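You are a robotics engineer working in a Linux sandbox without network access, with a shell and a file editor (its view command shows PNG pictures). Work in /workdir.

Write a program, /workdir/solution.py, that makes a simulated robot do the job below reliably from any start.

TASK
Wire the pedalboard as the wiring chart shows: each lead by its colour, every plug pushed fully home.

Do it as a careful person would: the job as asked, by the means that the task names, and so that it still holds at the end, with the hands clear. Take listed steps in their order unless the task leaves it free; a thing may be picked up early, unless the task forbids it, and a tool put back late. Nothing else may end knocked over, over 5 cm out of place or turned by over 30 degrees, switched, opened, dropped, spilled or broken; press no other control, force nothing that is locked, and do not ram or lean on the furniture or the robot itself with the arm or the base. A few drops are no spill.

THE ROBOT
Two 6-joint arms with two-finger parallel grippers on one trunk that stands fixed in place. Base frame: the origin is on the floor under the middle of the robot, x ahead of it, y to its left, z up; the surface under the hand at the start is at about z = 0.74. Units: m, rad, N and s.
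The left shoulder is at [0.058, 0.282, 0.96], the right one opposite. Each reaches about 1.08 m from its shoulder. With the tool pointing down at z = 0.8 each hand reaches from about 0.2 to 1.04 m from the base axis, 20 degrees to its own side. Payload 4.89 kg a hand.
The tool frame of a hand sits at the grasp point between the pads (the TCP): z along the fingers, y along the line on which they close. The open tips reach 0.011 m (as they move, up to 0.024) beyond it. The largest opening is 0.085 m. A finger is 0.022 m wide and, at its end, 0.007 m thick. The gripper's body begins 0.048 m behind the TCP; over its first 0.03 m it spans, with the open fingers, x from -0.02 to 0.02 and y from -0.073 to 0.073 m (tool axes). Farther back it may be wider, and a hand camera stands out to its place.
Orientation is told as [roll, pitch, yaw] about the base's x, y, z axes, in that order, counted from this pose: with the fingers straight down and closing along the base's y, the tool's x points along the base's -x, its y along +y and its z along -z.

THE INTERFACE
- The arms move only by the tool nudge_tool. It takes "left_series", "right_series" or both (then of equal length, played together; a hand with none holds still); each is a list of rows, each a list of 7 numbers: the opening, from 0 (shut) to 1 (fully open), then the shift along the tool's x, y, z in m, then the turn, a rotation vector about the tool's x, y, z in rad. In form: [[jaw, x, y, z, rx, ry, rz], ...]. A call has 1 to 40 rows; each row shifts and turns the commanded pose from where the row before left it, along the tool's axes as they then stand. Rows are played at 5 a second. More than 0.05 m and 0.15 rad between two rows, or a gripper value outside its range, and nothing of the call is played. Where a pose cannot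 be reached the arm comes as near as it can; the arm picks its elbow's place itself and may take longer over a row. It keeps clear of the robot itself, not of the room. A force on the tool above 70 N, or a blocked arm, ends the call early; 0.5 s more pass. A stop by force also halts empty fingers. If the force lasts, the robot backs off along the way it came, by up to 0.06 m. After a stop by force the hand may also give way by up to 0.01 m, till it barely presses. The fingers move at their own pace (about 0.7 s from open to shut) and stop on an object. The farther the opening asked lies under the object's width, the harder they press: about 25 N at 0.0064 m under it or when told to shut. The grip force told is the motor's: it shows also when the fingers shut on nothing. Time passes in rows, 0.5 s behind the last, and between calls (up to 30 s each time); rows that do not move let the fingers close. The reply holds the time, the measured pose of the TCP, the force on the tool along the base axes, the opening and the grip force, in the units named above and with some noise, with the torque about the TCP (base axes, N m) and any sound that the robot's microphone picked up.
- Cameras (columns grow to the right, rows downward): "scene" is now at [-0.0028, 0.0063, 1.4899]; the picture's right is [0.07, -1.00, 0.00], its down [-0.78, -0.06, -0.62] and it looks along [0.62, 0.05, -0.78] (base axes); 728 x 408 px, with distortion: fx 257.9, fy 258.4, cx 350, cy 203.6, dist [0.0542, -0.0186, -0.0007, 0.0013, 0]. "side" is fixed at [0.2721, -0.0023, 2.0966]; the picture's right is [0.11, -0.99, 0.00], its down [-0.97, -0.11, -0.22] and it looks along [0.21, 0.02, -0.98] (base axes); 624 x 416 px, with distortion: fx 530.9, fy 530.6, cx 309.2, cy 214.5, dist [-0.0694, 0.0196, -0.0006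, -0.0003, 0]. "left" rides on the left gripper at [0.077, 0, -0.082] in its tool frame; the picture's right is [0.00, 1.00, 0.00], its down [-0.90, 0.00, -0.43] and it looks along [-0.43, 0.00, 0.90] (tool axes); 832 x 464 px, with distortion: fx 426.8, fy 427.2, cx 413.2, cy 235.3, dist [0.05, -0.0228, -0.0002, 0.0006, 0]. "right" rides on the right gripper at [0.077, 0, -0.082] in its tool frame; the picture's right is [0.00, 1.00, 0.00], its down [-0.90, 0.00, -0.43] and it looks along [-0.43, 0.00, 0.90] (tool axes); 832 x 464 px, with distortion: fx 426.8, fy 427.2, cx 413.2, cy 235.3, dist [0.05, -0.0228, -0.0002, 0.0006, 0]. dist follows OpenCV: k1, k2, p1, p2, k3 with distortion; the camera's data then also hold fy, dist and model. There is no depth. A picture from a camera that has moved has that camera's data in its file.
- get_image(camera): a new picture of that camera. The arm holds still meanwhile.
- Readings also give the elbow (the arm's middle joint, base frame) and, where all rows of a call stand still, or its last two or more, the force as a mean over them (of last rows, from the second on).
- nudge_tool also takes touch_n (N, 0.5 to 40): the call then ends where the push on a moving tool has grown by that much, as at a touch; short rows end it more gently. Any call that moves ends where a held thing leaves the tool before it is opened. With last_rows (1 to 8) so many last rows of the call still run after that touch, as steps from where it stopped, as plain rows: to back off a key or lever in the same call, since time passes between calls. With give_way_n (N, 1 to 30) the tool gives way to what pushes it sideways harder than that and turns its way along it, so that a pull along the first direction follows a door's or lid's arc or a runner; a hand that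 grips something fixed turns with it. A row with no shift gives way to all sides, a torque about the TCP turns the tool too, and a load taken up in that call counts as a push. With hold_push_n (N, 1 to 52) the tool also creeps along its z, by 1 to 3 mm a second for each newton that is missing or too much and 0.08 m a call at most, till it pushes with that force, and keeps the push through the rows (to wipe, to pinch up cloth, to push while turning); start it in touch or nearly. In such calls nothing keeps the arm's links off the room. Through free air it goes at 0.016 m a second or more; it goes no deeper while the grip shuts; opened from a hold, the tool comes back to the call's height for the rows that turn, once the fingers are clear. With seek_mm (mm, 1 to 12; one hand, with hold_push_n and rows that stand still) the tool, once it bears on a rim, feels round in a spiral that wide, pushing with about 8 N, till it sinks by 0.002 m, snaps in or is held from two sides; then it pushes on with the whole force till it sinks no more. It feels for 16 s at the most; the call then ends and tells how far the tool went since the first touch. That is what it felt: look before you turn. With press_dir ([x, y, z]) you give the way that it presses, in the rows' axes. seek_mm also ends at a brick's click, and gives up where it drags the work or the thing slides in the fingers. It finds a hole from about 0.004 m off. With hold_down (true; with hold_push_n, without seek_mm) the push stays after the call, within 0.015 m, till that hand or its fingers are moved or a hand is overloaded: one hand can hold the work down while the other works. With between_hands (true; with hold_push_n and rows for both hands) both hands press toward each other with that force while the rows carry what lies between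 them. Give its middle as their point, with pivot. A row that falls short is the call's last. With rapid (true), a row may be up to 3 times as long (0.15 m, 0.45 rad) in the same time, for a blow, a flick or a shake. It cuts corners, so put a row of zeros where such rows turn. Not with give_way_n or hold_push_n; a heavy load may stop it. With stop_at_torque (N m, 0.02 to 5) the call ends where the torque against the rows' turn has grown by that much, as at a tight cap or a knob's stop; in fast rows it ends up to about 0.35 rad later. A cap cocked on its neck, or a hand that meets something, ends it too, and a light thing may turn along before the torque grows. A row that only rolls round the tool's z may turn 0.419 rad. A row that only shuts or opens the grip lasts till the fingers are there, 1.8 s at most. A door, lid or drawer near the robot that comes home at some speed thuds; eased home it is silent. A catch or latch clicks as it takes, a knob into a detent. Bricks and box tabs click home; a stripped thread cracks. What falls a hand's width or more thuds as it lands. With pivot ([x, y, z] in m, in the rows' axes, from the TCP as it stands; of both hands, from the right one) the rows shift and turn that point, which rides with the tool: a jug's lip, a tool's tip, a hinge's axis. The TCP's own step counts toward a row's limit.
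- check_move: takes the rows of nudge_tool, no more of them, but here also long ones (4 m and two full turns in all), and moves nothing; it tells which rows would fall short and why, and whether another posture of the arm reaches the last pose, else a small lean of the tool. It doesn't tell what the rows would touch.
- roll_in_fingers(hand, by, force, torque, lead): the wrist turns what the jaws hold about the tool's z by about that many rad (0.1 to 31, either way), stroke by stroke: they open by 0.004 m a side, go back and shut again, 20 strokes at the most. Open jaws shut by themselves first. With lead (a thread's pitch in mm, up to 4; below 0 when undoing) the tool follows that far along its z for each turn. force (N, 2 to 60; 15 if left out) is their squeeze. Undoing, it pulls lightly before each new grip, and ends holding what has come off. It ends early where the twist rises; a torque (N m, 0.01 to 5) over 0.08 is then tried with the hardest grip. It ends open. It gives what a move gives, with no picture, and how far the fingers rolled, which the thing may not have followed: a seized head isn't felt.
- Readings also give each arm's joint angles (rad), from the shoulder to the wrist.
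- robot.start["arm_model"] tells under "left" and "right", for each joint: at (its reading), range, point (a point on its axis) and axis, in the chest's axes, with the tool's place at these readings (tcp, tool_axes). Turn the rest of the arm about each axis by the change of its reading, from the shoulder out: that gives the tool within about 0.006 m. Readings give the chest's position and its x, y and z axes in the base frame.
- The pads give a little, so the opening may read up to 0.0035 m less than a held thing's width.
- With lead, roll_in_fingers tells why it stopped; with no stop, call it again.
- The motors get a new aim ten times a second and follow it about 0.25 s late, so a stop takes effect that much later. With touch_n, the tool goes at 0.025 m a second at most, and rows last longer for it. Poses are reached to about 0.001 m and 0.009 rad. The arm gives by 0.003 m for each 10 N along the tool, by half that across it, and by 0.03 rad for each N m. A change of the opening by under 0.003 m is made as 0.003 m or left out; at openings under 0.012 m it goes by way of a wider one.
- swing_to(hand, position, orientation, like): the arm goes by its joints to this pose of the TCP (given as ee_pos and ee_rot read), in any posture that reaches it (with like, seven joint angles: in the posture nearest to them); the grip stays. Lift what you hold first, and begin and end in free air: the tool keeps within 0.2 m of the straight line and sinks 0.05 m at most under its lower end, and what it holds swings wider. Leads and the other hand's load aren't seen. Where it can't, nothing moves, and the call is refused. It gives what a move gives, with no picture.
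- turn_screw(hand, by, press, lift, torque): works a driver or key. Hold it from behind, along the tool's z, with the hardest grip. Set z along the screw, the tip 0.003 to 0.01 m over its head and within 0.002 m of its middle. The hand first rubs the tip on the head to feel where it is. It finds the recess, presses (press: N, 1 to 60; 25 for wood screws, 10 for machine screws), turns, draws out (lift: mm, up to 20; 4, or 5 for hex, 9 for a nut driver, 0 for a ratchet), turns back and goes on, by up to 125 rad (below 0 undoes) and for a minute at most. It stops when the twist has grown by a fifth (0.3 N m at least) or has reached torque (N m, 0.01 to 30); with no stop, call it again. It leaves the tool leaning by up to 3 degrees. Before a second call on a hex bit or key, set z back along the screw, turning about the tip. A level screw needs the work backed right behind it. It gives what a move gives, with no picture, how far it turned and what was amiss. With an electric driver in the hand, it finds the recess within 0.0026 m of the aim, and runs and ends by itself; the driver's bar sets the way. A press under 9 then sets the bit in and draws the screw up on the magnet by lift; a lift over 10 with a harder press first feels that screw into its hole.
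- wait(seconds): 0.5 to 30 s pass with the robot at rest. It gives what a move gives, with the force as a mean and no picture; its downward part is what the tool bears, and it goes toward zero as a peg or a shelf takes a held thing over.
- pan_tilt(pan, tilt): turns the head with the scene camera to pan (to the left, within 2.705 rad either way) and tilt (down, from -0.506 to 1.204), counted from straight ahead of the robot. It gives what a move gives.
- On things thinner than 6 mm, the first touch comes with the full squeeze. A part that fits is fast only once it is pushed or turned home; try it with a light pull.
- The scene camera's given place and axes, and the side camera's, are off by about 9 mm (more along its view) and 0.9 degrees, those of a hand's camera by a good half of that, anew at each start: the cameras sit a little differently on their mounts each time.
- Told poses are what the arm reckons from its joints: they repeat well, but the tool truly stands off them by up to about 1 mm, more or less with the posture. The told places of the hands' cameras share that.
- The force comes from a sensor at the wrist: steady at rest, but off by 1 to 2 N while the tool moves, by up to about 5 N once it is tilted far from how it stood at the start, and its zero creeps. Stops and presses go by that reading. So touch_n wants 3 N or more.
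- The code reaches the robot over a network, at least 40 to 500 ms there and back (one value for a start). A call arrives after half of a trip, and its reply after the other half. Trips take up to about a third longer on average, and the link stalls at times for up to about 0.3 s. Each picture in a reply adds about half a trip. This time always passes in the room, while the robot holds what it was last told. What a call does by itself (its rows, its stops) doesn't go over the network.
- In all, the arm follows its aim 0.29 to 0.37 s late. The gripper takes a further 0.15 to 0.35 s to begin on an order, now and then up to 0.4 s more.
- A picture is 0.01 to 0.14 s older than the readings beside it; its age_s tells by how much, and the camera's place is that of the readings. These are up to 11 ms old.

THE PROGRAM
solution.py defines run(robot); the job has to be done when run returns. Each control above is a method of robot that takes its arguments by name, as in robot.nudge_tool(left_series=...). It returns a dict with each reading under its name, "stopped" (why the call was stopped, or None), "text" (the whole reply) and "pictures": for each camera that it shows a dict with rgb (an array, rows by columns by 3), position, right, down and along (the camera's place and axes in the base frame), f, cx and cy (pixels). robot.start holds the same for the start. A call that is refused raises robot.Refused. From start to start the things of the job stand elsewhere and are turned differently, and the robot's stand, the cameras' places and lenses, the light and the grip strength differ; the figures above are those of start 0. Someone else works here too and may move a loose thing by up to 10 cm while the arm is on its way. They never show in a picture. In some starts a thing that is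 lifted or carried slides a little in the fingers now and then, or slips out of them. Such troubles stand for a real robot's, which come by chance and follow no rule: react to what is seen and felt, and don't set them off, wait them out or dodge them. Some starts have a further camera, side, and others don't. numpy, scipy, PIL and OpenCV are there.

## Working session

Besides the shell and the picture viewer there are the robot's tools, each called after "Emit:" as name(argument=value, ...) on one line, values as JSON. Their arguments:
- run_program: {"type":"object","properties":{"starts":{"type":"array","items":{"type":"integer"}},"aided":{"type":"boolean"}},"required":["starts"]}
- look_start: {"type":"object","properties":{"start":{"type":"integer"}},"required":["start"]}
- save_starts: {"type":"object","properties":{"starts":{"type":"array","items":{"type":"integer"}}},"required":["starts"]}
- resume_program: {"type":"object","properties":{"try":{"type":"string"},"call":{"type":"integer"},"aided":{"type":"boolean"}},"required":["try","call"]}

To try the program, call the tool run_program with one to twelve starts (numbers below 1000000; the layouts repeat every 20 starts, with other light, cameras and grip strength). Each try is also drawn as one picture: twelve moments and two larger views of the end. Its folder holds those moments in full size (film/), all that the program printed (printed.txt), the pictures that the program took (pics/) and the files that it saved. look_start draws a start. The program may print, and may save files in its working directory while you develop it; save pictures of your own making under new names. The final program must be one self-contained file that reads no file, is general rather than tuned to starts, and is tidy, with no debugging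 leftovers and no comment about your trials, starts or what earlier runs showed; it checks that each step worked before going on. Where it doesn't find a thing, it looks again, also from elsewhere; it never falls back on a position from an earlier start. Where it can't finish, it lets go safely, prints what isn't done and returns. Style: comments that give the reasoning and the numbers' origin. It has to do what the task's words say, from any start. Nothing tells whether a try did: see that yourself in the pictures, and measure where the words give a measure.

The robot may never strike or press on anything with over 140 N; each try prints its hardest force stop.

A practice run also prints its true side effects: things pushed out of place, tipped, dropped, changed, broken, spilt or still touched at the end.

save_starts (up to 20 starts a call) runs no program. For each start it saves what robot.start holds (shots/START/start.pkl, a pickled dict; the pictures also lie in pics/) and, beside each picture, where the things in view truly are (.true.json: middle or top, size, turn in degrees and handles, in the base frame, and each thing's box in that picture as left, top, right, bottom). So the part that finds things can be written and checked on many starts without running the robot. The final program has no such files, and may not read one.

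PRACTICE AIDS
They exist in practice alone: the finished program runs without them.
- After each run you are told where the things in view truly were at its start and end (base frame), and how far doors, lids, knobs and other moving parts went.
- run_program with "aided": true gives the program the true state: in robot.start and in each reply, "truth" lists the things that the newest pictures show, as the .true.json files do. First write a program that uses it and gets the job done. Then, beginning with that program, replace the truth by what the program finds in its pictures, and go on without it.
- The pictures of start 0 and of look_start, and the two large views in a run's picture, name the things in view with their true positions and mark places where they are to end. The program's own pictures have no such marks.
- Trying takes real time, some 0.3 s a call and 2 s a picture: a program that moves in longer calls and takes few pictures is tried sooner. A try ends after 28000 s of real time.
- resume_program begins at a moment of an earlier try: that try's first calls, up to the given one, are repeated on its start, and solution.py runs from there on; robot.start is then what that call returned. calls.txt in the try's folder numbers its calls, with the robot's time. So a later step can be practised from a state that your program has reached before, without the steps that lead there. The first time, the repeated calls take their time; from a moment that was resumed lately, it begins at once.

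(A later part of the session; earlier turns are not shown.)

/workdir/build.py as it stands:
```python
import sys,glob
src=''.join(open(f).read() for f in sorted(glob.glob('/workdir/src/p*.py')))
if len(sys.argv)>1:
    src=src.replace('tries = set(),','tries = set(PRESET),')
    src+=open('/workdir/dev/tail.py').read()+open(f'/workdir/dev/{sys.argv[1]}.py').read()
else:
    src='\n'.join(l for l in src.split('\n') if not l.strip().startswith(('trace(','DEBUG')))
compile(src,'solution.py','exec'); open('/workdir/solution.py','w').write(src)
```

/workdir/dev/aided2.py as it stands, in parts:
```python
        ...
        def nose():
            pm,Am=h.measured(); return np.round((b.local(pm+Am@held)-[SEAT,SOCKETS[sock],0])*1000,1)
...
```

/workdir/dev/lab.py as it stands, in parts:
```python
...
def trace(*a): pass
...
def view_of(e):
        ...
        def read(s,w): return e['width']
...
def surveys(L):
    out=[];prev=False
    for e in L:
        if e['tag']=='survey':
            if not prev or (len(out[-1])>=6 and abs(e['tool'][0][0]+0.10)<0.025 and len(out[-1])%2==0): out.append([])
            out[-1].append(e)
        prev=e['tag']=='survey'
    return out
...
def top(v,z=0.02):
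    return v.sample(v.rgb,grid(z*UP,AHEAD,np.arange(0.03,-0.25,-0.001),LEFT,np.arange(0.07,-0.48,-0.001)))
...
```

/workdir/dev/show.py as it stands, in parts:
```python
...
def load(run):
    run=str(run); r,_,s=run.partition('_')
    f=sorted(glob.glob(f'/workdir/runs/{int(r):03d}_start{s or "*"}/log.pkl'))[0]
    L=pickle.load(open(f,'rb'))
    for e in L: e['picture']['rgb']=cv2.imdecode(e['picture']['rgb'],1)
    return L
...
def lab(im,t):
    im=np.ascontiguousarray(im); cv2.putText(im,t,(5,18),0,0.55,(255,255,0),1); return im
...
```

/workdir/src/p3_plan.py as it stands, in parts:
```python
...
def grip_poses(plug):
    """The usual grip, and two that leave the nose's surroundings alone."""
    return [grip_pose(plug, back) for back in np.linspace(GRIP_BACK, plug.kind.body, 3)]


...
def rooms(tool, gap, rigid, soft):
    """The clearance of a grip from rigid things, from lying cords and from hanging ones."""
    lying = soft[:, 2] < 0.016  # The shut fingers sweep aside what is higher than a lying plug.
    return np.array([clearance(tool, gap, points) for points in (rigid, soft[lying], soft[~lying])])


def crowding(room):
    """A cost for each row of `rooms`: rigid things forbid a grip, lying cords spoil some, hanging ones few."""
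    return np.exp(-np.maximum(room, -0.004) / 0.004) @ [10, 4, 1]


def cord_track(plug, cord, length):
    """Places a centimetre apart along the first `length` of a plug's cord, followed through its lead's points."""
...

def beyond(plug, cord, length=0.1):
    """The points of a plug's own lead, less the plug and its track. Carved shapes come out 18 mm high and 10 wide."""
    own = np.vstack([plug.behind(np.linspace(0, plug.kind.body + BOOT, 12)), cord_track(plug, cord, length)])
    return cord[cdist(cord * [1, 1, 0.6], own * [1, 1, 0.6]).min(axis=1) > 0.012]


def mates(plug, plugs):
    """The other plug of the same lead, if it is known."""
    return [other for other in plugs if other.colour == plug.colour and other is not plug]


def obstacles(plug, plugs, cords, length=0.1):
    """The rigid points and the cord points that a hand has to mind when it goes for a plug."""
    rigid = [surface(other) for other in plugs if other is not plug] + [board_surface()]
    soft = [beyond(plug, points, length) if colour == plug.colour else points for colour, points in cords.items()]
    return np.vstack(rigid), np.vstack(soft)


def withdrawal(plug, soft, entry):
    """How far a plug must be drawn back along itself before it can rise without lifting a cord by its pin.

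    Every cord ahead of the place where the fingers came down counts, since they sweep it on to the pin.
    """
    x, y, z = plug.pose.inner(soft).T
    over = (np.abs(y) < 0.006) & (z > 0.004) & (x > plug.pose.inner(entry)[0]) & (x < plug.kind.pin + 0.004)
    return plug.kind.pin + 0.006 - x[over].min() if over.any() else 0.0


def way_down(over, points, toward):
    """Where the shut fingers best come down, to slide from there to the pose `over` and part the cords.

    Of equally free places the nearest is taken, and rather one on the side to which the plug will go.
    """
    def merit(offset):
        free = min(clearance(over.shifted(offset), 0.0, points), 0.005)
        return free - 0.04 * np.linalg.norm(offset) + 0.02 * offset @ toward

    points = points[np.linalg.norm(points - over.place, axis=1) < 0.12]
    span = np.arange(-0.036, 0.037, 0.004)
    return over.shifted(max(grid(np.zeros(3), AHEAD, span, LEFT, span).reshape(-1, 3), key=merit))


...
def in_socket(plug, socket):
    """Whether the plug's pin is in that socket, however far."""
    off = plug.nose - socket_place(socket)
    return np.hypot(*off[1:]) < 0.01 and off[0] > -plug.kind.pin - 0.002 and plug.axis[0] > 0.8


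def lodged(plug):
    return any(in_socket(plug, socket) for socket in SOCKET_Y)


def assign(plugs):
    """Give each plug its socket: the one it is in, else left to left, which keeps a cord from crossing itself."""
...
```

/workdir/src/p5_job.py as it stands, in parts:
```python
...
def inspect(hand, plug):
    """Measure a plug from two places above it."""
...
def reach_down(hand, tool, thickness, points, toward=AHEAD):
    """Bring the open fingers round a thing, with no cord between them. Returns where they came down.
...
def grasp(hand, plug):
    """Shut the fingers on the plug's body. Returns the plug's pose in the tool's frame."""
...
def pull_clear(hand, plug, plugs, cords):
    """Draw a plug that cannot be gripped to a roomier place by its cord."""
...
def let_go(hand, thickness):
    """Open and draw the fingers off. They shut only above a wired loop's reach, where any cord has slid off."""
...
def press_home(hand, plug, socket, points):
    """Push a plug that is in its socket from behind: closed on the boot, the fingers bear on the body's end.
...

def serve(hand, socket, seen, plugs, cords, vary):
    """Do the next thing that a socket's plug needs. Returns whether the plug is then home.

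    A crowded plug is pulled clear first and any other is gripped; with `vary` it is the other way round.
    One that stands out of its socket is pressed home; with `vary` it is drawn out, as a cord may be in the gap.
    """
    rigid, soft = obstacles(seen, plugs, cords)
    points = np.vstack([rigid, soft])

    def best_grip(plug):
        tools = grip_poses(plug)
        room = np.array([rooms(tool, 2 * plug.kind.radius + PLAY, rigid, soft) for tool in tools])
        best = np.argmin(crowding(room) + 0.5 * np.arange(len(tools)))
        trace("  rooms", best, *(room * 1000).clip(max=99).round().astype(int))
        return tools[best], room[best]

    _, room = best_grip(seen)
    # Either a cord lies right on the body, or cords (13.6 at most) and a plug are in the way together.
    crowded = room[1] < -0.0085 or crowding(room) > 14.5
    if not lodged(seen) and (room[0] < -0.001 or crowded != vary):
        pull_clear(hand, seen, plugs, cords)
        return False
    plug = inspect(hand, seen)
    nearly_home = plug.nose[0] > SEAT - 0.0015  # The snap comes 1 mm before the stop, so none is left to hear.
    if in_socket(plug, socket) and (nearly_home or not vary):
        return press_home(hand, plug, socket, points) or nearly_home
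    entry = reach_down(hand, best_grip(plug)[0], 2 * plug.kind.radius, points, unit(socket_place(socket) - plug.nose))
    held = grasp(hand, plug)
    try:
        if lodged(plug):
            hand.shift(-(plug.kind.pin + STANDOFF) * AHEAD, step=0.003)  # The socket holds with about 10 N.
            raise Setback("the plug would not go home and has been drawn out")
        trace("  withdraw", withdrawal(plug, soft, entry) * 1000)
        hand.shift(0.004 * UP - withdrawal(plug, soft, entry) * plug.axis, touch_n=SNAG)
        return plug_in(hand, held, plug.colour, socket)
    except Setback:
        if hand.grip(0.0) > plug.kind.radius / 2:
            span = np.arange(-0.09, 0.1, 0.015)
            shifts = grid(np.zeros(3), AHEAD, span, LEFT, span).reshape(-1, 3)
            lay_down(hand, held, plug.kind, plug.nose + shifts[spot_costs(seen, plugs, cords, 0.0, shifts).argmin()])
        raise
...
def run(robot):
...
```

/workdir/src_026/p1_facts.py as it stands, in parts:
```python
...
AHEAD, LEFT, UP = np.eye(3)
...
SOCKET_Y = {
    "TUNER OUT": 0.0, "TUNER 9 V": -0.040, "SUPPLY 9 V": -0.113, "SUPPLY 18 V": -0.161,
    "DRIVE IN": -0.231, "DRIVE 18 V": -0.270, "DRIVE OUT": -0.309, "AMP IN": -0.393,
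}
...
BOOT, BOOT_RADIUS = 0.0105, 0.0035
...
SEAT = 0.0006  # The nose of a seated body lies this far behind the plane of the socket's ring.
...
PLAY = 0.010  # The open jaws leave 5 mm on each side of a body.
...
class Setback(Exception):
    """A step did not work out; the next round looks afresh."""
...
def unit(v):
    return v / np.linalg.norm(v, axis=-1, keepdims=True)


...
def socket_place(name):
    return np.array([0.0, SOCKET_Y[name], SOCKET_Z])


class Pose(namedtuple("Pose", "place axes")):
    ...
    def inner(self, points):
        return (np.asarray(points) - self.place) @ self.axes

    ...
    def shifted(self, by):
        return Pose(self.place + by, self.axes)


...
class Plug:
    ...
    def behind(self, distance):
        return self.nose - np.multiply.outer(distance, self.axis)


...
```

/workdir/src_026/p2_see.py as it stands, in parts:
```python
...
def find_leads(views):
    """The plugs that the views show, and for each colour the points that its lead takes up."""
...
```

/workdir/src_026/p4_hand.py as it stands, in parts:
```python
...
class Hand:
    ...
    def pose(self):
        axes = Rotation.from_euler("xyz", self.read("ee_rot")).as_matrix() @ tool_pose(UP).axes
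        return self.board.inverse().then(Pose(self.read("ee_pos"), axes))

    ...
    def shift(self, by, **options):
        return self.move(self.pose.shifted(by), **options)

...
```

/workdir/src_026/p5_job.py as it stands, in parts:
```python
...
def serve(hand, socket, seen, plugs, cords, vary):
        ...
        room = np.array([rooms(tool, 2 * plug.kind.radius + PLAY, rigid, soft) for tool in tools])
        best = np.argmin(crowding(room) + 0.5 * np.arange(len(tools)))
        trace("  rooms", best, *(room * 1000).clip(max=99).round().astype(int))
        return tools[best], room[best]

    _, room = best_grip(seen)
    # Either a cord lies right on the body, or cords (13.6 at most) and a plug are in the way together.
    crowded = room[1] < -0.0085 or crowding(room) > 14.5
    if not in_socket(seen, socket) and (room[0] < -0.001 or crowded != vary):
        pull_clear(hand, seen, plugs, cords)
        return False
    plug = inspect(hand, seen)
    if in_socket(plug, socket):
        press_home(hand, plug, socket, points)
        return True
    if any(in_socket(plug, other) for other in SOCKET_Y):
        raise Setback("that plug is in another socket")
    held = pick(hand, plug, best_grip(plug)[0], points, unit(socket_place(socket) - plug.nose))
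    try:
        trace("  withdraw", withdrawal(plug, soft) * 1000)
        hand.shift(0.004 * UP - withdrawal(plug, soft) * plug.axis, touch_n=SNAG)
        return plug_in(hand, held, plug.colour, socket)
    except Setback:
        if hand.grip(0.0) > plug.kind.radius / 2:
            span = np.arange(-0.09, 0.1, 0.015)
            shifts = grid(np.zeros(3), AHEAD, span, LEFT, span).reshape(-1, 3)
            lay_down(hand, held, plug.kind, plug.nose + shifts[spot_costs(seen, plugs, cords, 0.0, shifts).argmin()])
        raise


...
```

View /workdir/v/a.png

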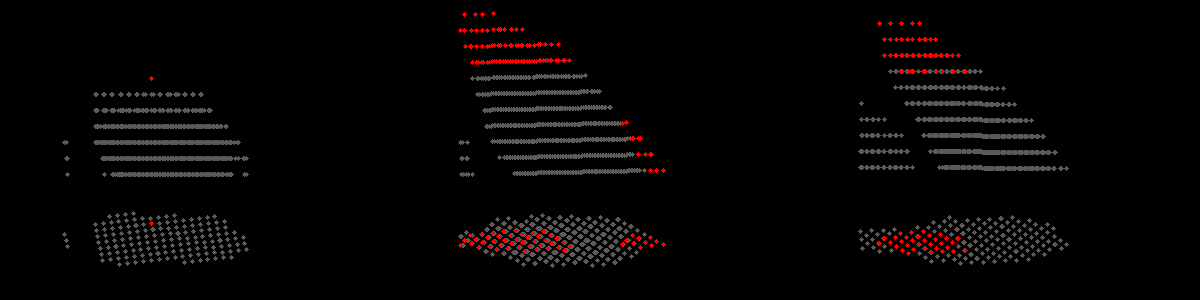

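```bash
cd /workdir; python3 - <<'E'
p='src/p5_job.py'; s=open(p).read()
def rep(a,b):
    global s
    assert s.count(a)==1,a
    s=s.replace(a,b)
a=s.index('    if not lodged(seen) and (room[0]'); b=s.index('        trace("  withdraw"')
s=s[:a]+'''    if not in_socket(seen, socket) and (room[0] < -0.001 or crowded != vary):
        pull_clear(hand, seen, plugs, cords)
        return False
    plug = inspect(hand, seen)
    tool, _ = best_grip(plug)
    if in_socket(plug, socket):
        nearly_home = plug.nose[0] > SEAT - 0.0015  # The snap comes 1 mm before the stop: none is left to hear.
        if nearly_home or not vary:
            return press_home(hand, plug, socket, points) or nearly_home
        ease_out(hand, plug, tool, points)
        return False
    if any(in_socket(plug, other) for other in SOCKET_Y):
        raise Setback("that plug is in another socket")
    entry = reach_down(hand, tool, 2 * plug.kind.radius, points, unit(socket_place(socket) - plug.nose))
    held = grasp(hand, plug)
    try:
'''+s[b:]
rep('''    One that stands out of its socket is pressed home; with `vary` it is drawn out, as a cord may be in the gap.
''','''    One that stands out of its socket is pressed home; with `vary` it is eased out first.
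''')
rep('''def serve(''','''def ease_out(hand, plug, tool, points):
    """Draw a plug a little way out of its socket and leave it, so that a cord clamped in the gap springs free."""
    reach_down(hand, tool, 2 * plug.kind.radius, points)
    grasp(hand, plug)
    hand.shift(-plug.kind.pin / 3 * AHEAD, step=0.003)
    let_go(hand, 2 * plug.kind.radius)


def serve(''')
open(p,'w').write(s)
p='src/p3_plan.py'; s=open(p).read()
rep('''def lodged(plug):
    return any(in_socket(plug, socket) for socket in SOCKET_Y)


''','')
a=s.index('def beyond'); b=s.index('def mates')
s=s[:a]+'''def beyond(plug, cord, length=0.1):
    """The points of a plug's own lead, less the plug and its track.

    Carved shapes come out 18 mm high and 10 wide, and a body seen from few sides has a narrow crest on top.
    """
    body = plug.behind(np.linspace(0, plug.kind.body + BOOT, 12))
    own = np.vstack([body, cord_track(plug, cord, length)])
    crest = cdist(cord[:, :2], body[:, :2]).min(axis=1) < 0.007
    return cord[(cdist(cord * [1, 1, 0.6], own * [1, 1, 0.6]).min(axis=1) > 0.012) & ~crest]


'''+s[b:]
a=s.index('def withdrawal'); b=s.index('def way_down')
s=s[:a]+'''def withdrawal(plug, soft, entry):
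    """How far a plug must be drawn back along itself before it can rise without lifting a cord by its pin.

    A cord that hangs over the body counts too if the fingers came down behind it, as they sweep it on to the pin.
    """
    x, y, z = plug.pose.inner(soft).T
    swept = (z > 0.012) & (x > plug.pose.inner(entry)[0])
    over = (np.abs(y) < 0.006) & (x < plug.kind.pin + 0.004) & (swept | (z > 0.004) & (x > -0.005))
    return plug.kind.pin + 0.006 - x[over].min() if over.any() else 0.0


'''+s[b:]
open(p,'w').write(s)
E
cat > /tmp/a.py <<'E'
exec(open('/workdir/dev/lab.py').read())
import re,os
from multiprocessing import Pool
cv2.setNumThreads(1)
new_beyond=beyond
def old_beyond(plug, cord, length=0.1):
    own = np.vstack([plug.behind(np.linspace(0, plug.kind.body + BOOT, 12)), cord_track(plug, cord, length)])
    return cord[cdist(cord * [1, 1, 0.6], own * [1, 1, 0.6]).min(axis=1) > 0.012]
def one(run):
    global beyond
    L=load(run); S=surveys(L); r,s=run.split('_')
    socks=re.findall(r'^(\w+ [\w ]+?) [lr]@',open(f'runs/{int(r):03d}_start{s}/trace.txt').read(),re.M); out=[]
    for sv,s in zip(S,socks):
        plugs,cords=find_leads([view_of(e) for e in sv]); p=assign(plugs).get(s)
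        if p is None or in_socket(p,s): continue
        row=[]
        for f in (old_beyond,new_beyond):
            beyond=f; rigid,soft=obstacles(p,plugs,cords); tools=grip_poses(p)
            room=np.array([rooms(t,2*p.kind.radius+PLAY,rigid,soft) for t in tools]); b=np.argmin(crowding(room)+0.5*np.arange(3)); t=tools[b]
            over=t.shifted(-(2*p.kind.radius+0.003)*t.axes[:,2]); e=way_down(over,np.vstack([rigid,soft]),unit(socket_place(s)-p.nose))
            row+=[np.linalg.norm(e.place-over.place)*1000,withdrawal(p,soft,p.nose+p.axis)*1000,withdrawal(p,soft,e.place)*1000,crowding(room[b])]
        out.append((run,s,np.round(row).astype(int).tolist()))
    return out
with Pool(4) as P: R=sum(P.map(one,['21_%d'%s for s in (28,68,88,92,86,60,78,44,21,25,29,30)]+['30_482167']),[])
A=np.array([r[2] for r in R]); print(len(A),'nonzero: entry, old wd, new wd | same with new beyond',(A>0).sum(0))
for r in R:
    if abs(r[2][6]-r[2][1])>5: print(*r)
E
nproc; time python3 /tmp/a.py
```

```text
2
107 nonzero: entry, old wd, new wd | same with new beyond [39 20 36 46 21 20 22 29]
21_28 SUPPLY 18 V [20, 21, 49, 28, 20, 21, 49, 28]
21_68 SUPPLY 18 V [28, 0, 52, 30, 28, 0, 52, 30]
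21_88 SUPPLY 18 V [28, 0, 49, 30, 28, 0, 49, 30]
21_92 SUPPLY 18 V [13, 20, 28, 14, 13, 20, 28, 14]
21_60 SUPPLY 18 V [14, 21, 32, 3, 14, 21, 32, 3]
21_78 SUPPLY 18 V [23, 21, 41, 14, 23, 21, 41, 14]
21_44 SUPPLY 18 V [31, 21, 27, 6, 31, 21, 27, 6]
21_29 DRIVE IN [22, 33, 45, 3, 22, 33, 45, 3]
30_482167 DRIVE IN [13, 38, 60, 3, 9, 38, 58, 3]
real	4m0.532s
user	7m35.268s
sys	0m13.960s
```

```bash
cd /workdir; python3 build.py x5
```

```text
(no output)
```

Emit:
resume_program(try="026_start482167", call=402)

```text
start 482167: the program ran to its end; ended at 1281 s after 435 calls; force stops 0; side effects: none; picture: runs/031_start482167/film.png
truly, at the start (base frame, m): yellow lead middle [0.717, 0.341, 0.743]; yellow plug middle [0.837, 0.366, 0.746], turned -108.0 degrees; yellow plug middle [0.8, 0.251, 0.746], turned -108.0 degrees; red lead middle [0.69, -0.063, 0.744]; red plug middle [0.779, 0.034, 0.747], turned -67.0 degrees; red plug middle [0.819, -0.077, 0.747], turned -71.0 degrees; white lead middle [0.712, 0.046, 0.743]; white plug middle [0.817, 0.112, 0.746], turned -86.0 degrees; white plug middle [0.819, -0.008, 0.746], turned -86.0 degrees; blue lead middle [0.657, -0.255, 0.743]; blue plug middle [0.781, -0.213, 0.747], turned -99.0 degrees; blue plug middle [0.763, -0.332, 0.747], turned -99.0 degrees
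truly, at the end (base frame, m): yellow lead middle [0.765, 0.141, 0.761]; yellow plug middle [0.87, 0.18, 0.781], turned -90.0 degrees; yellow plug middle [0.87, 0.107, 0.781], turned -90.0 degrees; red lead middle [0.776, 0.105, 0.76]; red plug middle [0.876, 0.22, 0.781], turned -90.0 degrees; red plug middle [0.876, -0.011, 0.781], turned -90.0 degrees; white lead middle [0.815, -0.005, 0.773]; white plug middle [0.87, 0.059, 0.781], turned -90.0 degrees; white plug middle [0.87, -0.05, 0.781], turned -91.0 degrees; blue lead middle [0.761, -0.13, 0.76]; blue plug middle [0.876, -0.089, 0.781], turned -90.0 degrees; blue plug middle [0.876, -0.173, 0.781], turned -90.0 degrees; wiring chart middle [1.105, -0.004, 0.885], turned -92.0 degrees
round 8 7 [(2.9, 'DRIVE IN')]
DRIVE IN r@675 r[  -3.8 -231.4   42.3] y-0.2 t-0.7
  entry [4. 8. 0.] 6.246
 press r@697 0.0068
  shoved [ -50.8 -230.3   55.7] [-34.4  -4.9   5.2] False -2.545
round 8 7 [(5.8, 'DRIVE IN')]
DRIVE IN r@725 r[  -3.7 -231.3   42.2] y-0.2 t-0.5
  entry [4. 8. 0.] 5.908
 press r@750 0.0068
  shoved [ -49.7 -230.2   55.5] [-35.9  -4.9   5.5] False -1.923
round 8 7 [(7.9, 'DRIVE IN')]
DRIVE IN r@777 r[  -3.7 -231.4   42.1] y-0.2 t-0.5
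  entry [-0. -0.  0.] 6.551
 pick r@802 0.0137 34.1
round 8 7 [(12.1, 'DRIVE IN')]
DRIVE IN r@829 r[ -13.2 -231.1   41.4] y0.2 t-0.2
  entry [-0. -0.  0.] 8.044
 press r@854 0.0072
  shoved [ -49.9 -230.2   56.1] [-34.5  -5.5   5.7] False -2.581
round 8 7 [(15.3, 'DRIVE IN')]
DRIVE IN r@884 r[  -3.6 -231.3   42. ] y0.1 t-0.4
  entry [4. 8. 0.] 5.825
 press r@909 0.0068
  shoved [ -50.7 -230.4   54.6] [-33.3  -1.2   4.3] False -3.283
round 8 7 [(17.7, 'DRIVE IN')]
DRIVE IN r@940 r[  -3.6 -231.2   42.4] y-0.4 t-0.1
  entry [ 8. 12.  0.] 6.426
 pick r@965 0.014 33.9
round 8 7 [(21.1, 'DRIVE IN')]
DRIVE IN r@990 r[ -13.5 -231.1   41.4] y0.3 t-0.1
  entry [-0. -0.  0.] 5.623
 press r@1015 0.0072
  shoved [ -50.2 -230.3   56. ] [-31.5  -4.    4.8] False -3.076
round 8 7 [(24.2, 'DRIVE IN')]
DRIVE IN r@1044 r[  -4.1 -230.9   42.1] y-0.1 t-0.8
  entry [4. 4. 0.] 5.989
 press r@1070 0.0068
  shoved [ -50.7 -230.4   55.9] [-33.5  -4.4   5.4] False -2.228
round 8 7 [(27.2, 'DRIVE IN')]
DRIVE IN r@1098 r[  -3.9 -231.    42.1] y-0.3 t-0.9
  entry [-4. 12.  0.] 4.947
 pick r@1122 0.0137 34.0
round 8 7 [(29.9, 'DRIVE IN')]
DRIVE IN r@1148 r[ -13.6 -230.8   41.5] y0.7 t-0.3
  entry [-0. -0.  0.] 11.89
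 press r@1172 0.0068
  shoved [ -49.3 -229.9   55.1] [-33.4  -4.    4.2] False -1.323
round 8 7 [(33.2, 'DRIVE IN')]
DRIVE IN r@1202 r[  -4.8 -230.8   42.3] y-0.6 t-0.1
  entry [-0.  4.  0.] 6.889
 press r@1227 0.0068
  shoved [ -48.8 -230.6   54.6] [-28.5  -2.3   2.6] True -1.063
round 8 8 []
8
```

```bash
cd /workdir; ls; wc -l src/*.py; cat build.py
```

```text
build.py
dev
final_022.py
final_023.py
pics
runs
shots
solution.py
src
src_010
src_012
src_020
src_026
start0
v
  149 src/p1_facts.py
  294 src/p2_see.py
  252 src/p3_plan.py
  117 src/p4_hand.py
  351 src/p5_job.py
 1163 total
import sys,glob
src=''.join(open(f).read() for f in sorted(glob.glob('/workdir/src/p*.py')))
if len(sys.argv)>1:
    src=src.replace('tries = set(),','tries = set(PRESET),')
    src+=open('/workdir/dev/tail.py').read()+open(f'/workdir/dev/{sys.argv[1]}.py').read()
else:
    src='\n'.join(l for l in src.split('\n') if not l.strip().startswith(('trace(','DEBUG')))
compile(src,'solution.py','exec'); open('/workdir/solution.py','w').write(src)
```

```bash
cd /workdir; cat src/p1_facts.py src/p2*.py
```

```text
"""Wire the pedalboard: four leads, eight plugs, each pushed home in its socket.

The head camera finds the board, and the board's sockets then calibrate both hand cameras. From there
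on the program works in rounds: survey the bench, choose the plug whose turn leaves the most room for
the rest, and seat it. Each round starts from new pictures, so whatever slipped, fell or was moved is
simply dealt with in a later one.

Lengths are in m, angles in rad. Unless said otherwise, places are in the board's frame: the origin on
the bench below the TUNER OUT socket, x into the sockets, y to the left, z up.
"""
from collections import namedtuple
from functools import cached_property, lru_cache

import cv2
import numpy as np
from scipy.optimize import least_squares
from scipy.spatial.distance import cdist
from scipy.spatial.transform import Rotation

AHEAD, LEFT, UP = np.eye(3)

# The board's build, measured by triangulation in hand camera pictures.
BENCH_Z = 0.74  # In the base frame, from the task.
SOCKET_Z = 0.0412
SOCKET_Y = {
    "TUNER OUT": 0.0, "TUNER 9 V": -0.040, "SUPPLY 9 V": -0.113, "SUPPLY 18 V": -0.161,
    "DRIVE IN": -0.231, "DRIVE 18 V": -0.270, "DRIVE OUT": -0.309, "AMP IN": -0.393,
}
PEDALS = (  # Left edge, right edge, height, colour.
    (0.020, -0.063, 0.070, (200, 200, 185)),
    (-0.089, -0.187, 0.068, (35, 35, 38)),
    (-0.212, -0.328, 0.072, (45, 105, 60)),
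    (-0.354, -0.454, 0.078, (185, 110, 45)),
)
PLANK_LEFT, PLANK_RIGHT, PLANK_HEIGHT = 0.04, -0.474, 0.025
PLANK_COLOUR, BENCH_COLOUR = (30, 18, 15), (80, 82, 85)
MIDDLE = (PLANK_LEFT + PLANK_RIGHT) / 2

# The leads, measured likewise. A plug is a metal pin, a coloured body and a tapering black boot.
Kind = namedtuple("Kind", "radius body pin")
JACK = Kind(0.007, 0.034, 0.030)
BARREL = Kind(0.006, 0.026, 0.010)
BOOT, BOOT_RADIUS = 0.0105, 0.0035
ROUNDING = 0.0008  # Of the body's two rims.
KNURL = 0.0061  # A band of grey ribs ends this far behind the nose.
CORD_LENGTH, CORD_RADIUS = 0.33, 0.002
SEAT = 0.0006  # The nose of a seated body lies this far behind the plane of the socket's ring.

# The wiring chart: each lead's plugs, its left and its right socket, and the weights on red, green and
# blue that bring out its colour.
Lead = namedtuple("Lead", "kind sockets tint")
LEADS = {
    "red": Lead(JACK, ("TUNER OUT", "DRIVE IN"), (1.2, -1.2, 0.0)),
    "yellow": Lead(BARREL, ("TUNER 9 V", "SUPPLY 9 V"), (0.5, 0.5, -1.0)),
    "white": Lead(BARREL, ("SUPPLY 18 V", "DRIVE 18 V"), (0.25, 0.25, 0.3)),
    "blue": Lead(JACK, ("DRIVE OUT", "AMP IN"), (-1.0, -0.6, 1.6)),
}

# The gripper.
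FULL_GAP = 0.085
TIP = 0.024  # Nearly shut fingers reach this far beyond the TCP.
FINGER_OUTLINES = (  # A finger and its knuckle, as (out from the pad's face, along the tool's z).
    ((0.0, TIP), (0.0145, TIP), (0.0145, -0.02), (0.0, -0.02)),
    ((0.0, -0.017), (0.033, -0.017), (0.06, -0.05), (0.0, -0.05)),
)
LEAN = 0.15  # Leaning forward adds 36 mm of reach; more would take the pads' front off a lying plug.
STIFFNESS = 3200  # N/m of the arm along a plug.
GRIP_BACK = 0.016  # Half a finger's width and 5 mm of air to the pedal's face, counted from the nose.
PLAY = 0.010  # The open jaws leave 5 mm on each side of a body.
STANDOFF = 0.012  # From this far the pin no longer hides the socket from the camera.
CARRY_Z = 0.062  # A carried plug passes 7 mm above a seated one.
PULL_Z = 0.016  # A pinched cord is lifted this far, so the fingers pass over a lying plug.
SNAG = 6  # N: well above the wrist sensor's 2 N of error, and too little to draw a seated plug.

CELL = 0.002  # Of the grid in which leads are looked for: a cord's radius.
TRIES = 11  # Rounds that one socket may take: two grips at first, and two after each of three pulls.


class Setback(Exception):
    """A step did not work out; the next round looks afresh."""


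# ---------------------------------------------------------------- geometry

def unit(v):
    return v / np.linalg.norm(v, axis=-1, keepdims=True)


def turn_z(angle):
    return Rotation.from_rotvec(angle * UP).as_matrix()


def grid(origin, row_axis, rows, column_axis, columns):
    return origin + rows[:, None, None] * row_axis + columns[None, :, None] * column_axis


def socket_place(name):
    return np.array([0.0, SOCKET_Y[name], SOCKET_Z])


class Pose(namedtuple("Pose", "place axes")):
    """A frame within another: its origin, and its axes as columns."""

    def outer(self, points):
        return self.place + np.asarray(points) @ self.axes.T

    def inner(self, points):
        return (np.asarray(points) - self.place) @ self.axes

    def then(self, pose):
        return Pose(self.outer(pose.place), self.axes @ pose.axes)

    def inverse(self):
        return Pose(self.inner(np.zeros(3)), self.axes.T)

    def shifted(self, by):
        return Pose(self.place + by, self.axes)


def tool_pose(place, yaw=0.0, lean=0.0):
    """The tool pointing down, leant forward and then turned about the vertical."""
    return Pose(np.asarray(place, float), Rotation.from_euler("yz", [np.pi - lean, yaw]).as_matrix())


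def plug_axes(yaw, tilt):
    return Rotation.from_euler("yz", np.stack([-tilt, yaw], axis=-1)).as_matrix()


class Plug:
    """A plug of some lead. Its frame sits at the body's nose with x along the pin; tilt lifts the pin."""

    def __init__(self, colour, nose, yaw=0.0, tilt=0.0):
        self.colour, self.kind = colour, LEADS[colour].kind
        self.nose, self.yaw, self.tilt = np.array(nose, float), (yaw + np.pi) % (2 * np.pi) - np.pi, tilt
        self.pose = Pose(self.nose, plug_axes(yaw, tilt))
        self.axis = self.pose.axes[:, 0]
        self.middle, self.tail = self.behind(self.kind.body / 2), self.behind(self.kind.body + BOOT)

    @classmethod
    def at(cls, colour, pose):
        x, y, z = pose.axes[:, 0]
        return cls(colour, pose.place, np.arctan2(y, x), np.arcsin(z))

    def behind(self, distance):
        return self.nose - np.multiply.outer(distance, self.axis)


def seated(colour, socket):
    return Plug(colour, socket_place(socket) + SEAT * AHEAD)


# ---------------------------------------------------------------- pictures

class View:
    """A picture with its camera's pose in the frame `board`, corrected by the camera's `mount` error."""

    def __init__(self, picture, board=Pose(np.zeros(3), np.eye(3)), mount=np.zeros(6)):
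        self.picture = picture
        self.rgb = np.asarray(picture["rgb"])
        told = Pose(np.asarray(picture["position"]), np.stack([picture[k] for k in ("right", "down", "along")], axis=1))
        self.hidden = np.zeros(self.rgb.shape[:2], np.uint8)
        self.camera = board.inverse().then(told).then(Pose(mount[:3], Rotation.from_rotvec(mount[3:]).as_matrix()))

    def project(self, points):
        pic = self.picture
        q = self.camera.inner(points)
        depth = np.maximum(q[..., 2], 1e-3)
        x, y = q[..., 0] / depth, q[..., 1] / depth
        k1, k2, p1, p2, k3 = map(float, pic.get("dist", np.zeros(5)))
        r2 = np.minimum(x * x + y * y, 2.0)  # The lens model folds back far outside the picture.
        gain = 1 + r2 * (k1 + r2 * (k2 + r2 * k3))
        u = x * gain + 2 * p1 * x * y + p2 * (r2 + 2 * x * x)
        v = y * gain + p1 * (r2 + 2 * y * y) + 2 * p2 * x * y
        return np.stack([pic["f"] * u + pic["cx"], pic.get("fy", pic["f"]) * v + pic["cy"]], axis=-1)

    def sample(self, image, points, outside=0.0):
        """The image's values at a two-dimensional array of points."""
        return cv2.remap(image, self.project(points).astype(np.float32), None, cv2.INTER_LINEAR,
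                         borderMode=cv2.BORDER_CONSTANT, borderValue=(outside,) * 4)

    def sees(self, points, margin=0):
        uv = self.project(points)
        return np.all((uv >= margin) & (uv < np.array(self.rgb.shape[1::-1]) - margin), axis=-1)

    def hide(self, corners):
        """Mark what lies behind a convex part of the robot as unseen."""
        cv2.fillConvexPoly(self.hidden, cv2.convexHull(self.project(corners).astype(np.int32)), 1)

    @cached_property
    def balanced(self):
        """The picture divided by the colour of the grey bench, which takes out brightness and cast."""
        rgb = cv2.GaussianBlur(self.rgb.astype(np.float32), (0, 0), 0.7)
        bench = grid(np.zeros(3), AHEAD, np.arange(-0.26, -0.01, 0.005), LEFT, MIDDLE + np.arange(-0.4, 0.4, 0.005))
        seen = self.sees(bench)
        return rgb / np.median(self.sample(rgb, bench)[seen] if seen.sum() > 50 else rgb.reshape(-1, 3), axis=0)

    @cached_property
    def tints(self):
        """How much of each lead's colour a pixel holds. It is linear, so a blurred edge stays in its place."""
        return {colour: self.balanced @ np.float32(lead.tint) for colour, lead in LEADS.items()}

    def lead_pixels(self):
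        """Bit i of a pixel is set where it has the colour of lead i."""
        r, g, b = cv2.split(self.balanced)
        least, value = np.minimum(np.minimum(r, g), b), np.maximum(np.maximum(r, g), b) + 0.25
        # Divided by the brightness, the coloured leads give 0.5 to 0.7 even in shadow, wood and tiles
        # under 0.3. White is 1.8 times as bright as the bench next to it.
        around = cv2.medianBlur(np.clip(80 * least, 0, 255).astype(np.uint8), 51) / 80
        shows = {"red": r - np.maximum(g, b) > 0.36 * value, "yellow": np.minimum(r, g) - b > 0.33 * value,
                 "white": (least > 1.3 * np.maximum(around, 0.8)) & (least > 0.7 * (value - 0.25)),
                 "blue": b - np.maximum(r, g) > 0.25 * value}
        return sum(cv2.dilate(shows[colour].astype(np.uint8), np.ones((3, 3), np.uint8)) << i
                   for i, colour in enumerate(LEADS))


def plug_edges(plug, view):
    """Where a view shows the plug's colour end: points and outward normals, in the plug's frame."""
    radius, body, _ = plug.kind
    eye = plug.pose.inner(view.camera.place)
    facing = np.arctan2(eye[2], eye[1])
    points, normals = [], []

    def spoke(angle):
        return np.stack([0 * angle, np.cos(facing + angle), np.sin(facing + angle)], axis=-1)

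    def arc(x, size, angles, outward, rounding=0.0):
        rim = (x - outward * rounding) * AHEAD + (size - rounding) * spoke(angles)
        normal = unit(np.cross(spoke(angles + np.pi / 2), rim - eye))
        normals.append(normal * np.sign(normal[:, :1]) * outward)
        points.append(rim + rounding * normals[-1])

    for side in (-1, 1):
        normals.append(spoke(np.full(8, side * np.arccos(min(1.0, radius / np.hypot(*eye[1:]))))))
        points.append(np.outer(np.linspace(-body + 0.002, -0.002, 8), AHEAD) + radius * normals[-1])
    near, far = np.linspace(-1.2, 1.2, 10), np.pi + np.array([-1.4, -1.25, -1.1, 1.1, 1.25, 1.4])
    arc(0.0, radius, near if eye[0] < 0 else far, 1, ROUNDING)
    arc(-KNURL, radius, near, 1)  # Without this edge a body in shadow would seem to end there.
    if eye[0] < -body:
        arc(-body, radius, far, -1, ROUNDING)
        arc(-body, BOOT_RADIUS, near, -1)
    else:
        arc(-body, radius, near, -1, ROUNDING)
    arc(-body - BOOT, CORD_RADIUS, near[2:-2], 1)
    return np.vstack(points), np.vstack(normals)


def edge_match(plug, views, offsets, width):
    """How well the plug's outline, moved by each row of offsets, lies on colour edges: 0 to about 1.

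    An offset is a shift of the body's middle along the plug's axes, a yaw and a tilt.
    """
    axes = plug_axes(plug.yaw + offsets[:, 3], plug.tilt + offsets[:, 4])
    noses = plug.middle + offsets[:, :3] @ plug.pose.axes.T + axes[:, :, 0] * plug.kind.body / 2
    match = np.zeros(len(offsets))
    for view in views:
        points, normals = plug_edges(plug, view)
        pixel = np.linalg.norm(plug.middle - view.camera.place) / view.picture["f"]
        step = max(width, pixel) * normals
        image = view.tints[plug.colour]
        if width > 1.5 * pixel:
            image = cv2.GaussianBlur(image, (0, 0), 0.6 * width / pixel)
        inside, outside = (view.sample(image, noses[:, None] + p @ axes.transpose(0, 2, 1))
                           for p in (points - step, points + step))
        match += np.tanh((inside - outside) / 0.5).mean(axis=1) / len(views)
    return match


def fit_plug(plug, views, spread):
    """The best matching pose near the given one, and its match (a cross-entropy search, coarse to fine)."""
    random = np.random.default_rng(0)
    covariance = np.diag(np.square(spread))
    for width in np.geomspace(max(spread[:3]) / 2, 0.0002, 14):
        offsets = random.multivariate_normal(np.zeros(5), covariance, 400)
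        if len(views) == 1:  # One picture tells the distance too poorly, so that stays as given.
            ray = unit(plug.middle - views[0].camera.place) @ plug.pose.axes
            offsets[:, :3] -= np.outer(offsets[:, :3] @ ray, ray)
        best = offsets[np.argsort(edge_match(plug, views, offsets, width))[-40:]]
        covariance = 0.3 * covariance + 0.7 * best.T @ best / len(best)
        *shift, yaw, tilt = best.mean(axis=0)
        moved = Plug(plug.colour, plug.middle + plug.pose.axes @ shift, plug.yaw + yaw, plug.tilt + tilt)
        plug = Plug(plug.colour, moved.behind(-plug.kind.body / 2), moved.yaw, moved.tilt)
    return plug, float(edge_match(plug, views, np.zeros((1, 5)), 0.001)[0])


def carve(views):
    """A grid of cells over the bench, and for each colour which of them its lead takes up.

    A cell belongs to a lead if two views show that colour there and no view shows bare background.
    Another lead's colour proves nothing, since that lead may lie in front.
    """
    xs, ys = np.arange(-0.36, 0.16, CELL), MIDDLE + np.arange(-0.56, 0.56, CELL)
    cells = np.stack([grid(z * UP, AHEAD, xs, LEFT, ys) for z in np.arange(0.002, 0.06, 2 * CELL)])
    x, y, _ = np.moveaxis(cells, -1, 0)
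    left = np.flatnonzero((x < -0.005) | (y > PLANK_LEFT) | (y < PLANK_RIGHT))
    votes = np.zeros((len(LEADS), x.size), np.uint8)
    unseen = 1 << len(LEADS)
    for view in views:
        pixels = np.pad(np.where(view.hidden, unseen, view.lead_pixels()), 1, constant_values=unseen)
        uv = np.clip(np.rint(view.project(cells.reshape(-1, 3)[left]) + 1), 0, np.array(pixels.shape[::-1]) - 1)
        shown = pixels[uv[:, 1].astype(int), uv[:, 0].astype(int)]
        left, shown = left[shown > 0], shown[shown > 0]
        for i, count in enumerate(votes):
            count[left] += (shown >> i & 1).astype(np.uint8)
    taken = np.zeros_like(votes)
    taken[:, left] = votes[:, left] >= np.maximum(2, votes[:, left].max(axis=0))
    return cells, dict(zip(LEADS, taken.reshape(-1, *x.shape)))


def find_leads(views):
    """The plugs that the views show, and for each colour the points that its lead takes up."""
    cells, taken = carve(views)
    disc = cv2.getStructuringElement(cv2.MORPH_ELLIPSE, (5, 5))  # 10 mm: fits in a body, not in a cord.
    plugs = []
    for colour, lead in LEADS.items():
        cores = np.stack([cv2.erode(layer, disc) for layer in taken[colour]])
        count, blobs = cv2.connectedComponents(cores.max(axis=0))
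        # A plug in its socket is not left to the carving, which sees it against the pedal's colour.
        found = [fit_plug(plug, showing(plug.middle, views), (0.002, 0.001, 0.001, 0.02, 0.02))
                 for plug in (seated(colour, socket) for socket in lead.sockets)]
        for blob in range(1, count):
            core = cells[(blobs == blob) & (cores > 0)]
            middle = core.mean(axis=0)
            known = any(match > 0.7 and np.linalg.norm(plug.middle - middle) < 0.008 for plug, match in found)
            if np.ptp(core, axis=0).max() < 0.08 and not known:  # Two jacks end to end are shorter than that.
                found.append(plug_around(colour, middle, views))
        best = []  # A plug matches at 0.7 to 0.9, a bend of its cord at about 0.3.
        for plug, match in sorted(found, key=lambda pair: -pair[1]):
            if match > 0.5 and all(np.linalg.norm(plug.middle - other.middle) > 0.011 for other in best):
                best.append(plug)
        DEBUG.append((colour, [round(m, 2) for _, m in found]))
        plugs += best[:2]
    return plugs, {colour: cells[mask > 0] for colour, mask in taken.items()}


def showing(point, views):
    return [view for view in views if view.sees(point, 12) and not view.sample(view.hidden, point[None, None]).any()]


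def plug_around(colour, middle, views):
    """The plug whose body is roughly at `middle`, whichever way it points, and its match."""
    views = showing(middle, views)
    guesses = [Plug(colour, middle + turn_z(yaw) @ AHEAD * LEADS[colour].kind.body / 2, yaw)
               for yaw in np.radians(np.arange(0, 180, 15))]
    guess = max(guesses, key=lambda p: edge_match(p, views, np.zeros((1, 5)), 0.004)[0])
    turned = Plug(colour, guess.behind(guess.kind.body), guess.yaw + np.pi)
    return max((fit_plug(p, views, (0.004, 0.002, 0.003, 0.15, 0.05)) for p in (guess, turned)), key=lambda f: f[1])


def board_colours():
    """Points on the board and on the bench before it, and the logarithms of their colours."""
    parts = []

    def patch(origin, axis, length, y_left, y_right, rgb):
        points = grid(origin, axis, np.arange(0.003, length, 0.008), LEFT, np.arange(y_right + 0.003, y_left, 0.008))
        parts.append(np.hstack(np.broadcast_arrays(points.reshape(-1, 3), np.log(np.add(rgb, 20.0)))))

    for y_left, y_right, height, rgb in PEDALS:
        patch(height * UP, AHEAD, 0.04, y_left, y_right, rgb)
        patch(PLANK_HEIGHT * UP, UP, height - PLANK_HEIGHT, y_left, y_right, 0.8 * np.array(rgb))
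    for one, other in zip(PEDALS, PEDALS[1:]):
        patch(PLANK_HEIGHT * UP, UP, 0.005, one[1], other[0], PLANK_COLOUR)
    patch(np.zeros(3), UP, PLANK_HEIGHT, PLANK_LEFT, PLANK_RIGHT, PLANK_COLOUR)
    patch(np.zeros(3), -AHEAD, 0.02, PLANK_LEFT, PLANK_RIGHT, BENCH_COLOUR)
    return np.split(np.vstack(parts), 2, axis=1)


def find_board(view):
    """The board's pose in the base frame at which its colours correlate best with a view, and how well."""
    points, colours = board_colours()
    image = np.log(cv2.GaussianBlur(view.rgb.astype(np.float32), (0, 0), 1.5) + 20)
    best = np.array([0.8, 0.0, 0.0])  # The first pass covers all that the hands can reach on the bench.
    for steps, counts, thin in (((0.012, 0.02, 0.06), (25, 16, 7), 5), ((0.002, 0.003, 0.012), (7, 7, 5), 1)):
        xs, ys, yaws = (at + step * np.arange(-n, n + 1) for at, step, n in zip(best, steps, counts))
        places = grid(BENCH_Z * UP, AHEAD, xs, LEFT, ys).reshape(-1, 3)
        wanted = colours[::thin] - colours[::thin].mean(axis=0)
        score = -1.0
        for yaw in yaws:
            seen = view.sample(image, places[:, None] + (points[::thin] - MIDDLE * LEFT) @ turn_z(yaw).T,
                               float(np.median(image)))
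            seen -= seen.mean(axis=1, keepdims=True)
            match = (seen * wanted).sum(axis=(1, 2)) / np.sqrt((seen ** 2).sum(axis=(1, 2)) * (wanted ** 2).sum() + 1)
            if match.max() > score:
                score, best = match.max(), np.r_[places[match.argmax(), :2], yaw]
    axes = turn_z(best[2])
    return Pose(np.r_[best[:2], BENCH_Z] - MIDDLE * axes[:, 1], axes), score


def find_sockets(view, names, reach):
    """Where the view shows these empty sockets on the plane of the faces, within reach of their places."""
    cell, half = 0.0002, 28
    span = np.arange(-round(reach / cell) - half, round(reach / cell) + half + 1) * cell
    radius = np.hypot(*np.mgrid[-half:half + 1, -half:half + 1]) * cell
    disc = (radius <= half * cell).astype(np.float32)
    grey = view.rgb.astype(np.float32).mean(axis=2)
    scores = {}
    for name in names:
        if not view.sees(socket_place(name), 15):
            continue
        hole = 0.0029 if name.endswith("V") else 0.0033
        # A dark hole, a thin bright ring, and a face of any shade: both contrasts are fitted freely.
        shapes = np.stack([disc, disc * np.clip((radius - hole) / 0.0008 + 0.5, 0, 1),
                           disc * np.exp(-0.5 * ((radius - hole - 0.0005) / 0.0005) ** 2)], axis=-1)
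        basis, signs = np.linalg.qr(shapes.reshape(-1, 3))
        basis = (basis * np.sign(np.diag(signs))).reshape(shapes.shape).astype(np.float32)
        points = grid(socket_place(name), UP, span, LEFT, span)
        patch = view.sample(grey, points)
        level, step, ring = (cv2.matchTemplate(patch, basis[..., i].copy(), cv2.TM_CCORR) for i in range(3))
        variance = cv2.matchTemplate(patch ** 2, disc, cv2.TM_CCORR) - level ** 2
        explained = np.maximum(step, 0) ** 2 + np.maximum(ring, 0) ** 2
        scores[name] = (explained / (variance + 4.0 * disc.sum()), points[half:-half, half:-half])
    if not scores:
        return {}
    # All sockets are off by nearly the same amount, which tells them from the letters above them.
    votes = sum(cv2.dilate(score, np.ones((21, 21), np.uint8)) + 0.1 * score for score, _ in scores.values())
    window = cv2.dilate((votes == votes.max()).astype(np.uint8), np.ones((31, 31), np.uint8))
    found = {}
    for name, (score, points) in scores.items():
        _, best, _, (column, row) = cv2.minMaxLoc(score * window)
        if best > 0.6:
            found[name] = points[row, column]
    return found


def socket_pixels(picture, board, mount, rough):
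    """The pixels at which a picture shows the empty sockets. A rough board may be 4 cm off, in depth too."""
    def pixels(depth):
        view = View(picture, board.shifted(depth * board.axes[:, 0]), mount)
        return {name: view.project(at) for name, at in find_sockets(view, SOCKET_Y, 0.04 if rough else 0.008).items()}

    return max(map(pixels, sorted(np.linspace(-0.04, 0.04, 11), key=abs) if rough else [0.0]), key=len)


def adjust(sightings, board):
    """The board's pose and the camera's mount error that best explain (picture, {socket: pixel}) pairs."""
    def misfit(x):
        pixels = [View(picture, Pose(x[:3], turn_z(x[3])), x[4:]).project([socket_place(name) for name in found])
                  - list(found.values()) for picture, found in sightings]
        # The priors are the task's figures for the arm's error and for a hand camera's.
        return np.r_[np.concatenate(pixels).ravel() / 0.3, (x[2] - BENCH_Z) / 0.0005, x[4:7] / 0.005, x[7:] / 0.01]

    start = np.r_[board.place, np.arctan2(board.axes[1, 0], board.axes[0, 0]), np.zeros(6)]
    fit = least_squares(misfit, start, loss="soft_l1", f_scale=2.0, x_scale=0.001)
    return Pose(fit.x[:3], turn_z(fit.x[3])), fit.x[4:], 0.3 * float(np.median(np.abs(fit.fun[:-7])))
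```

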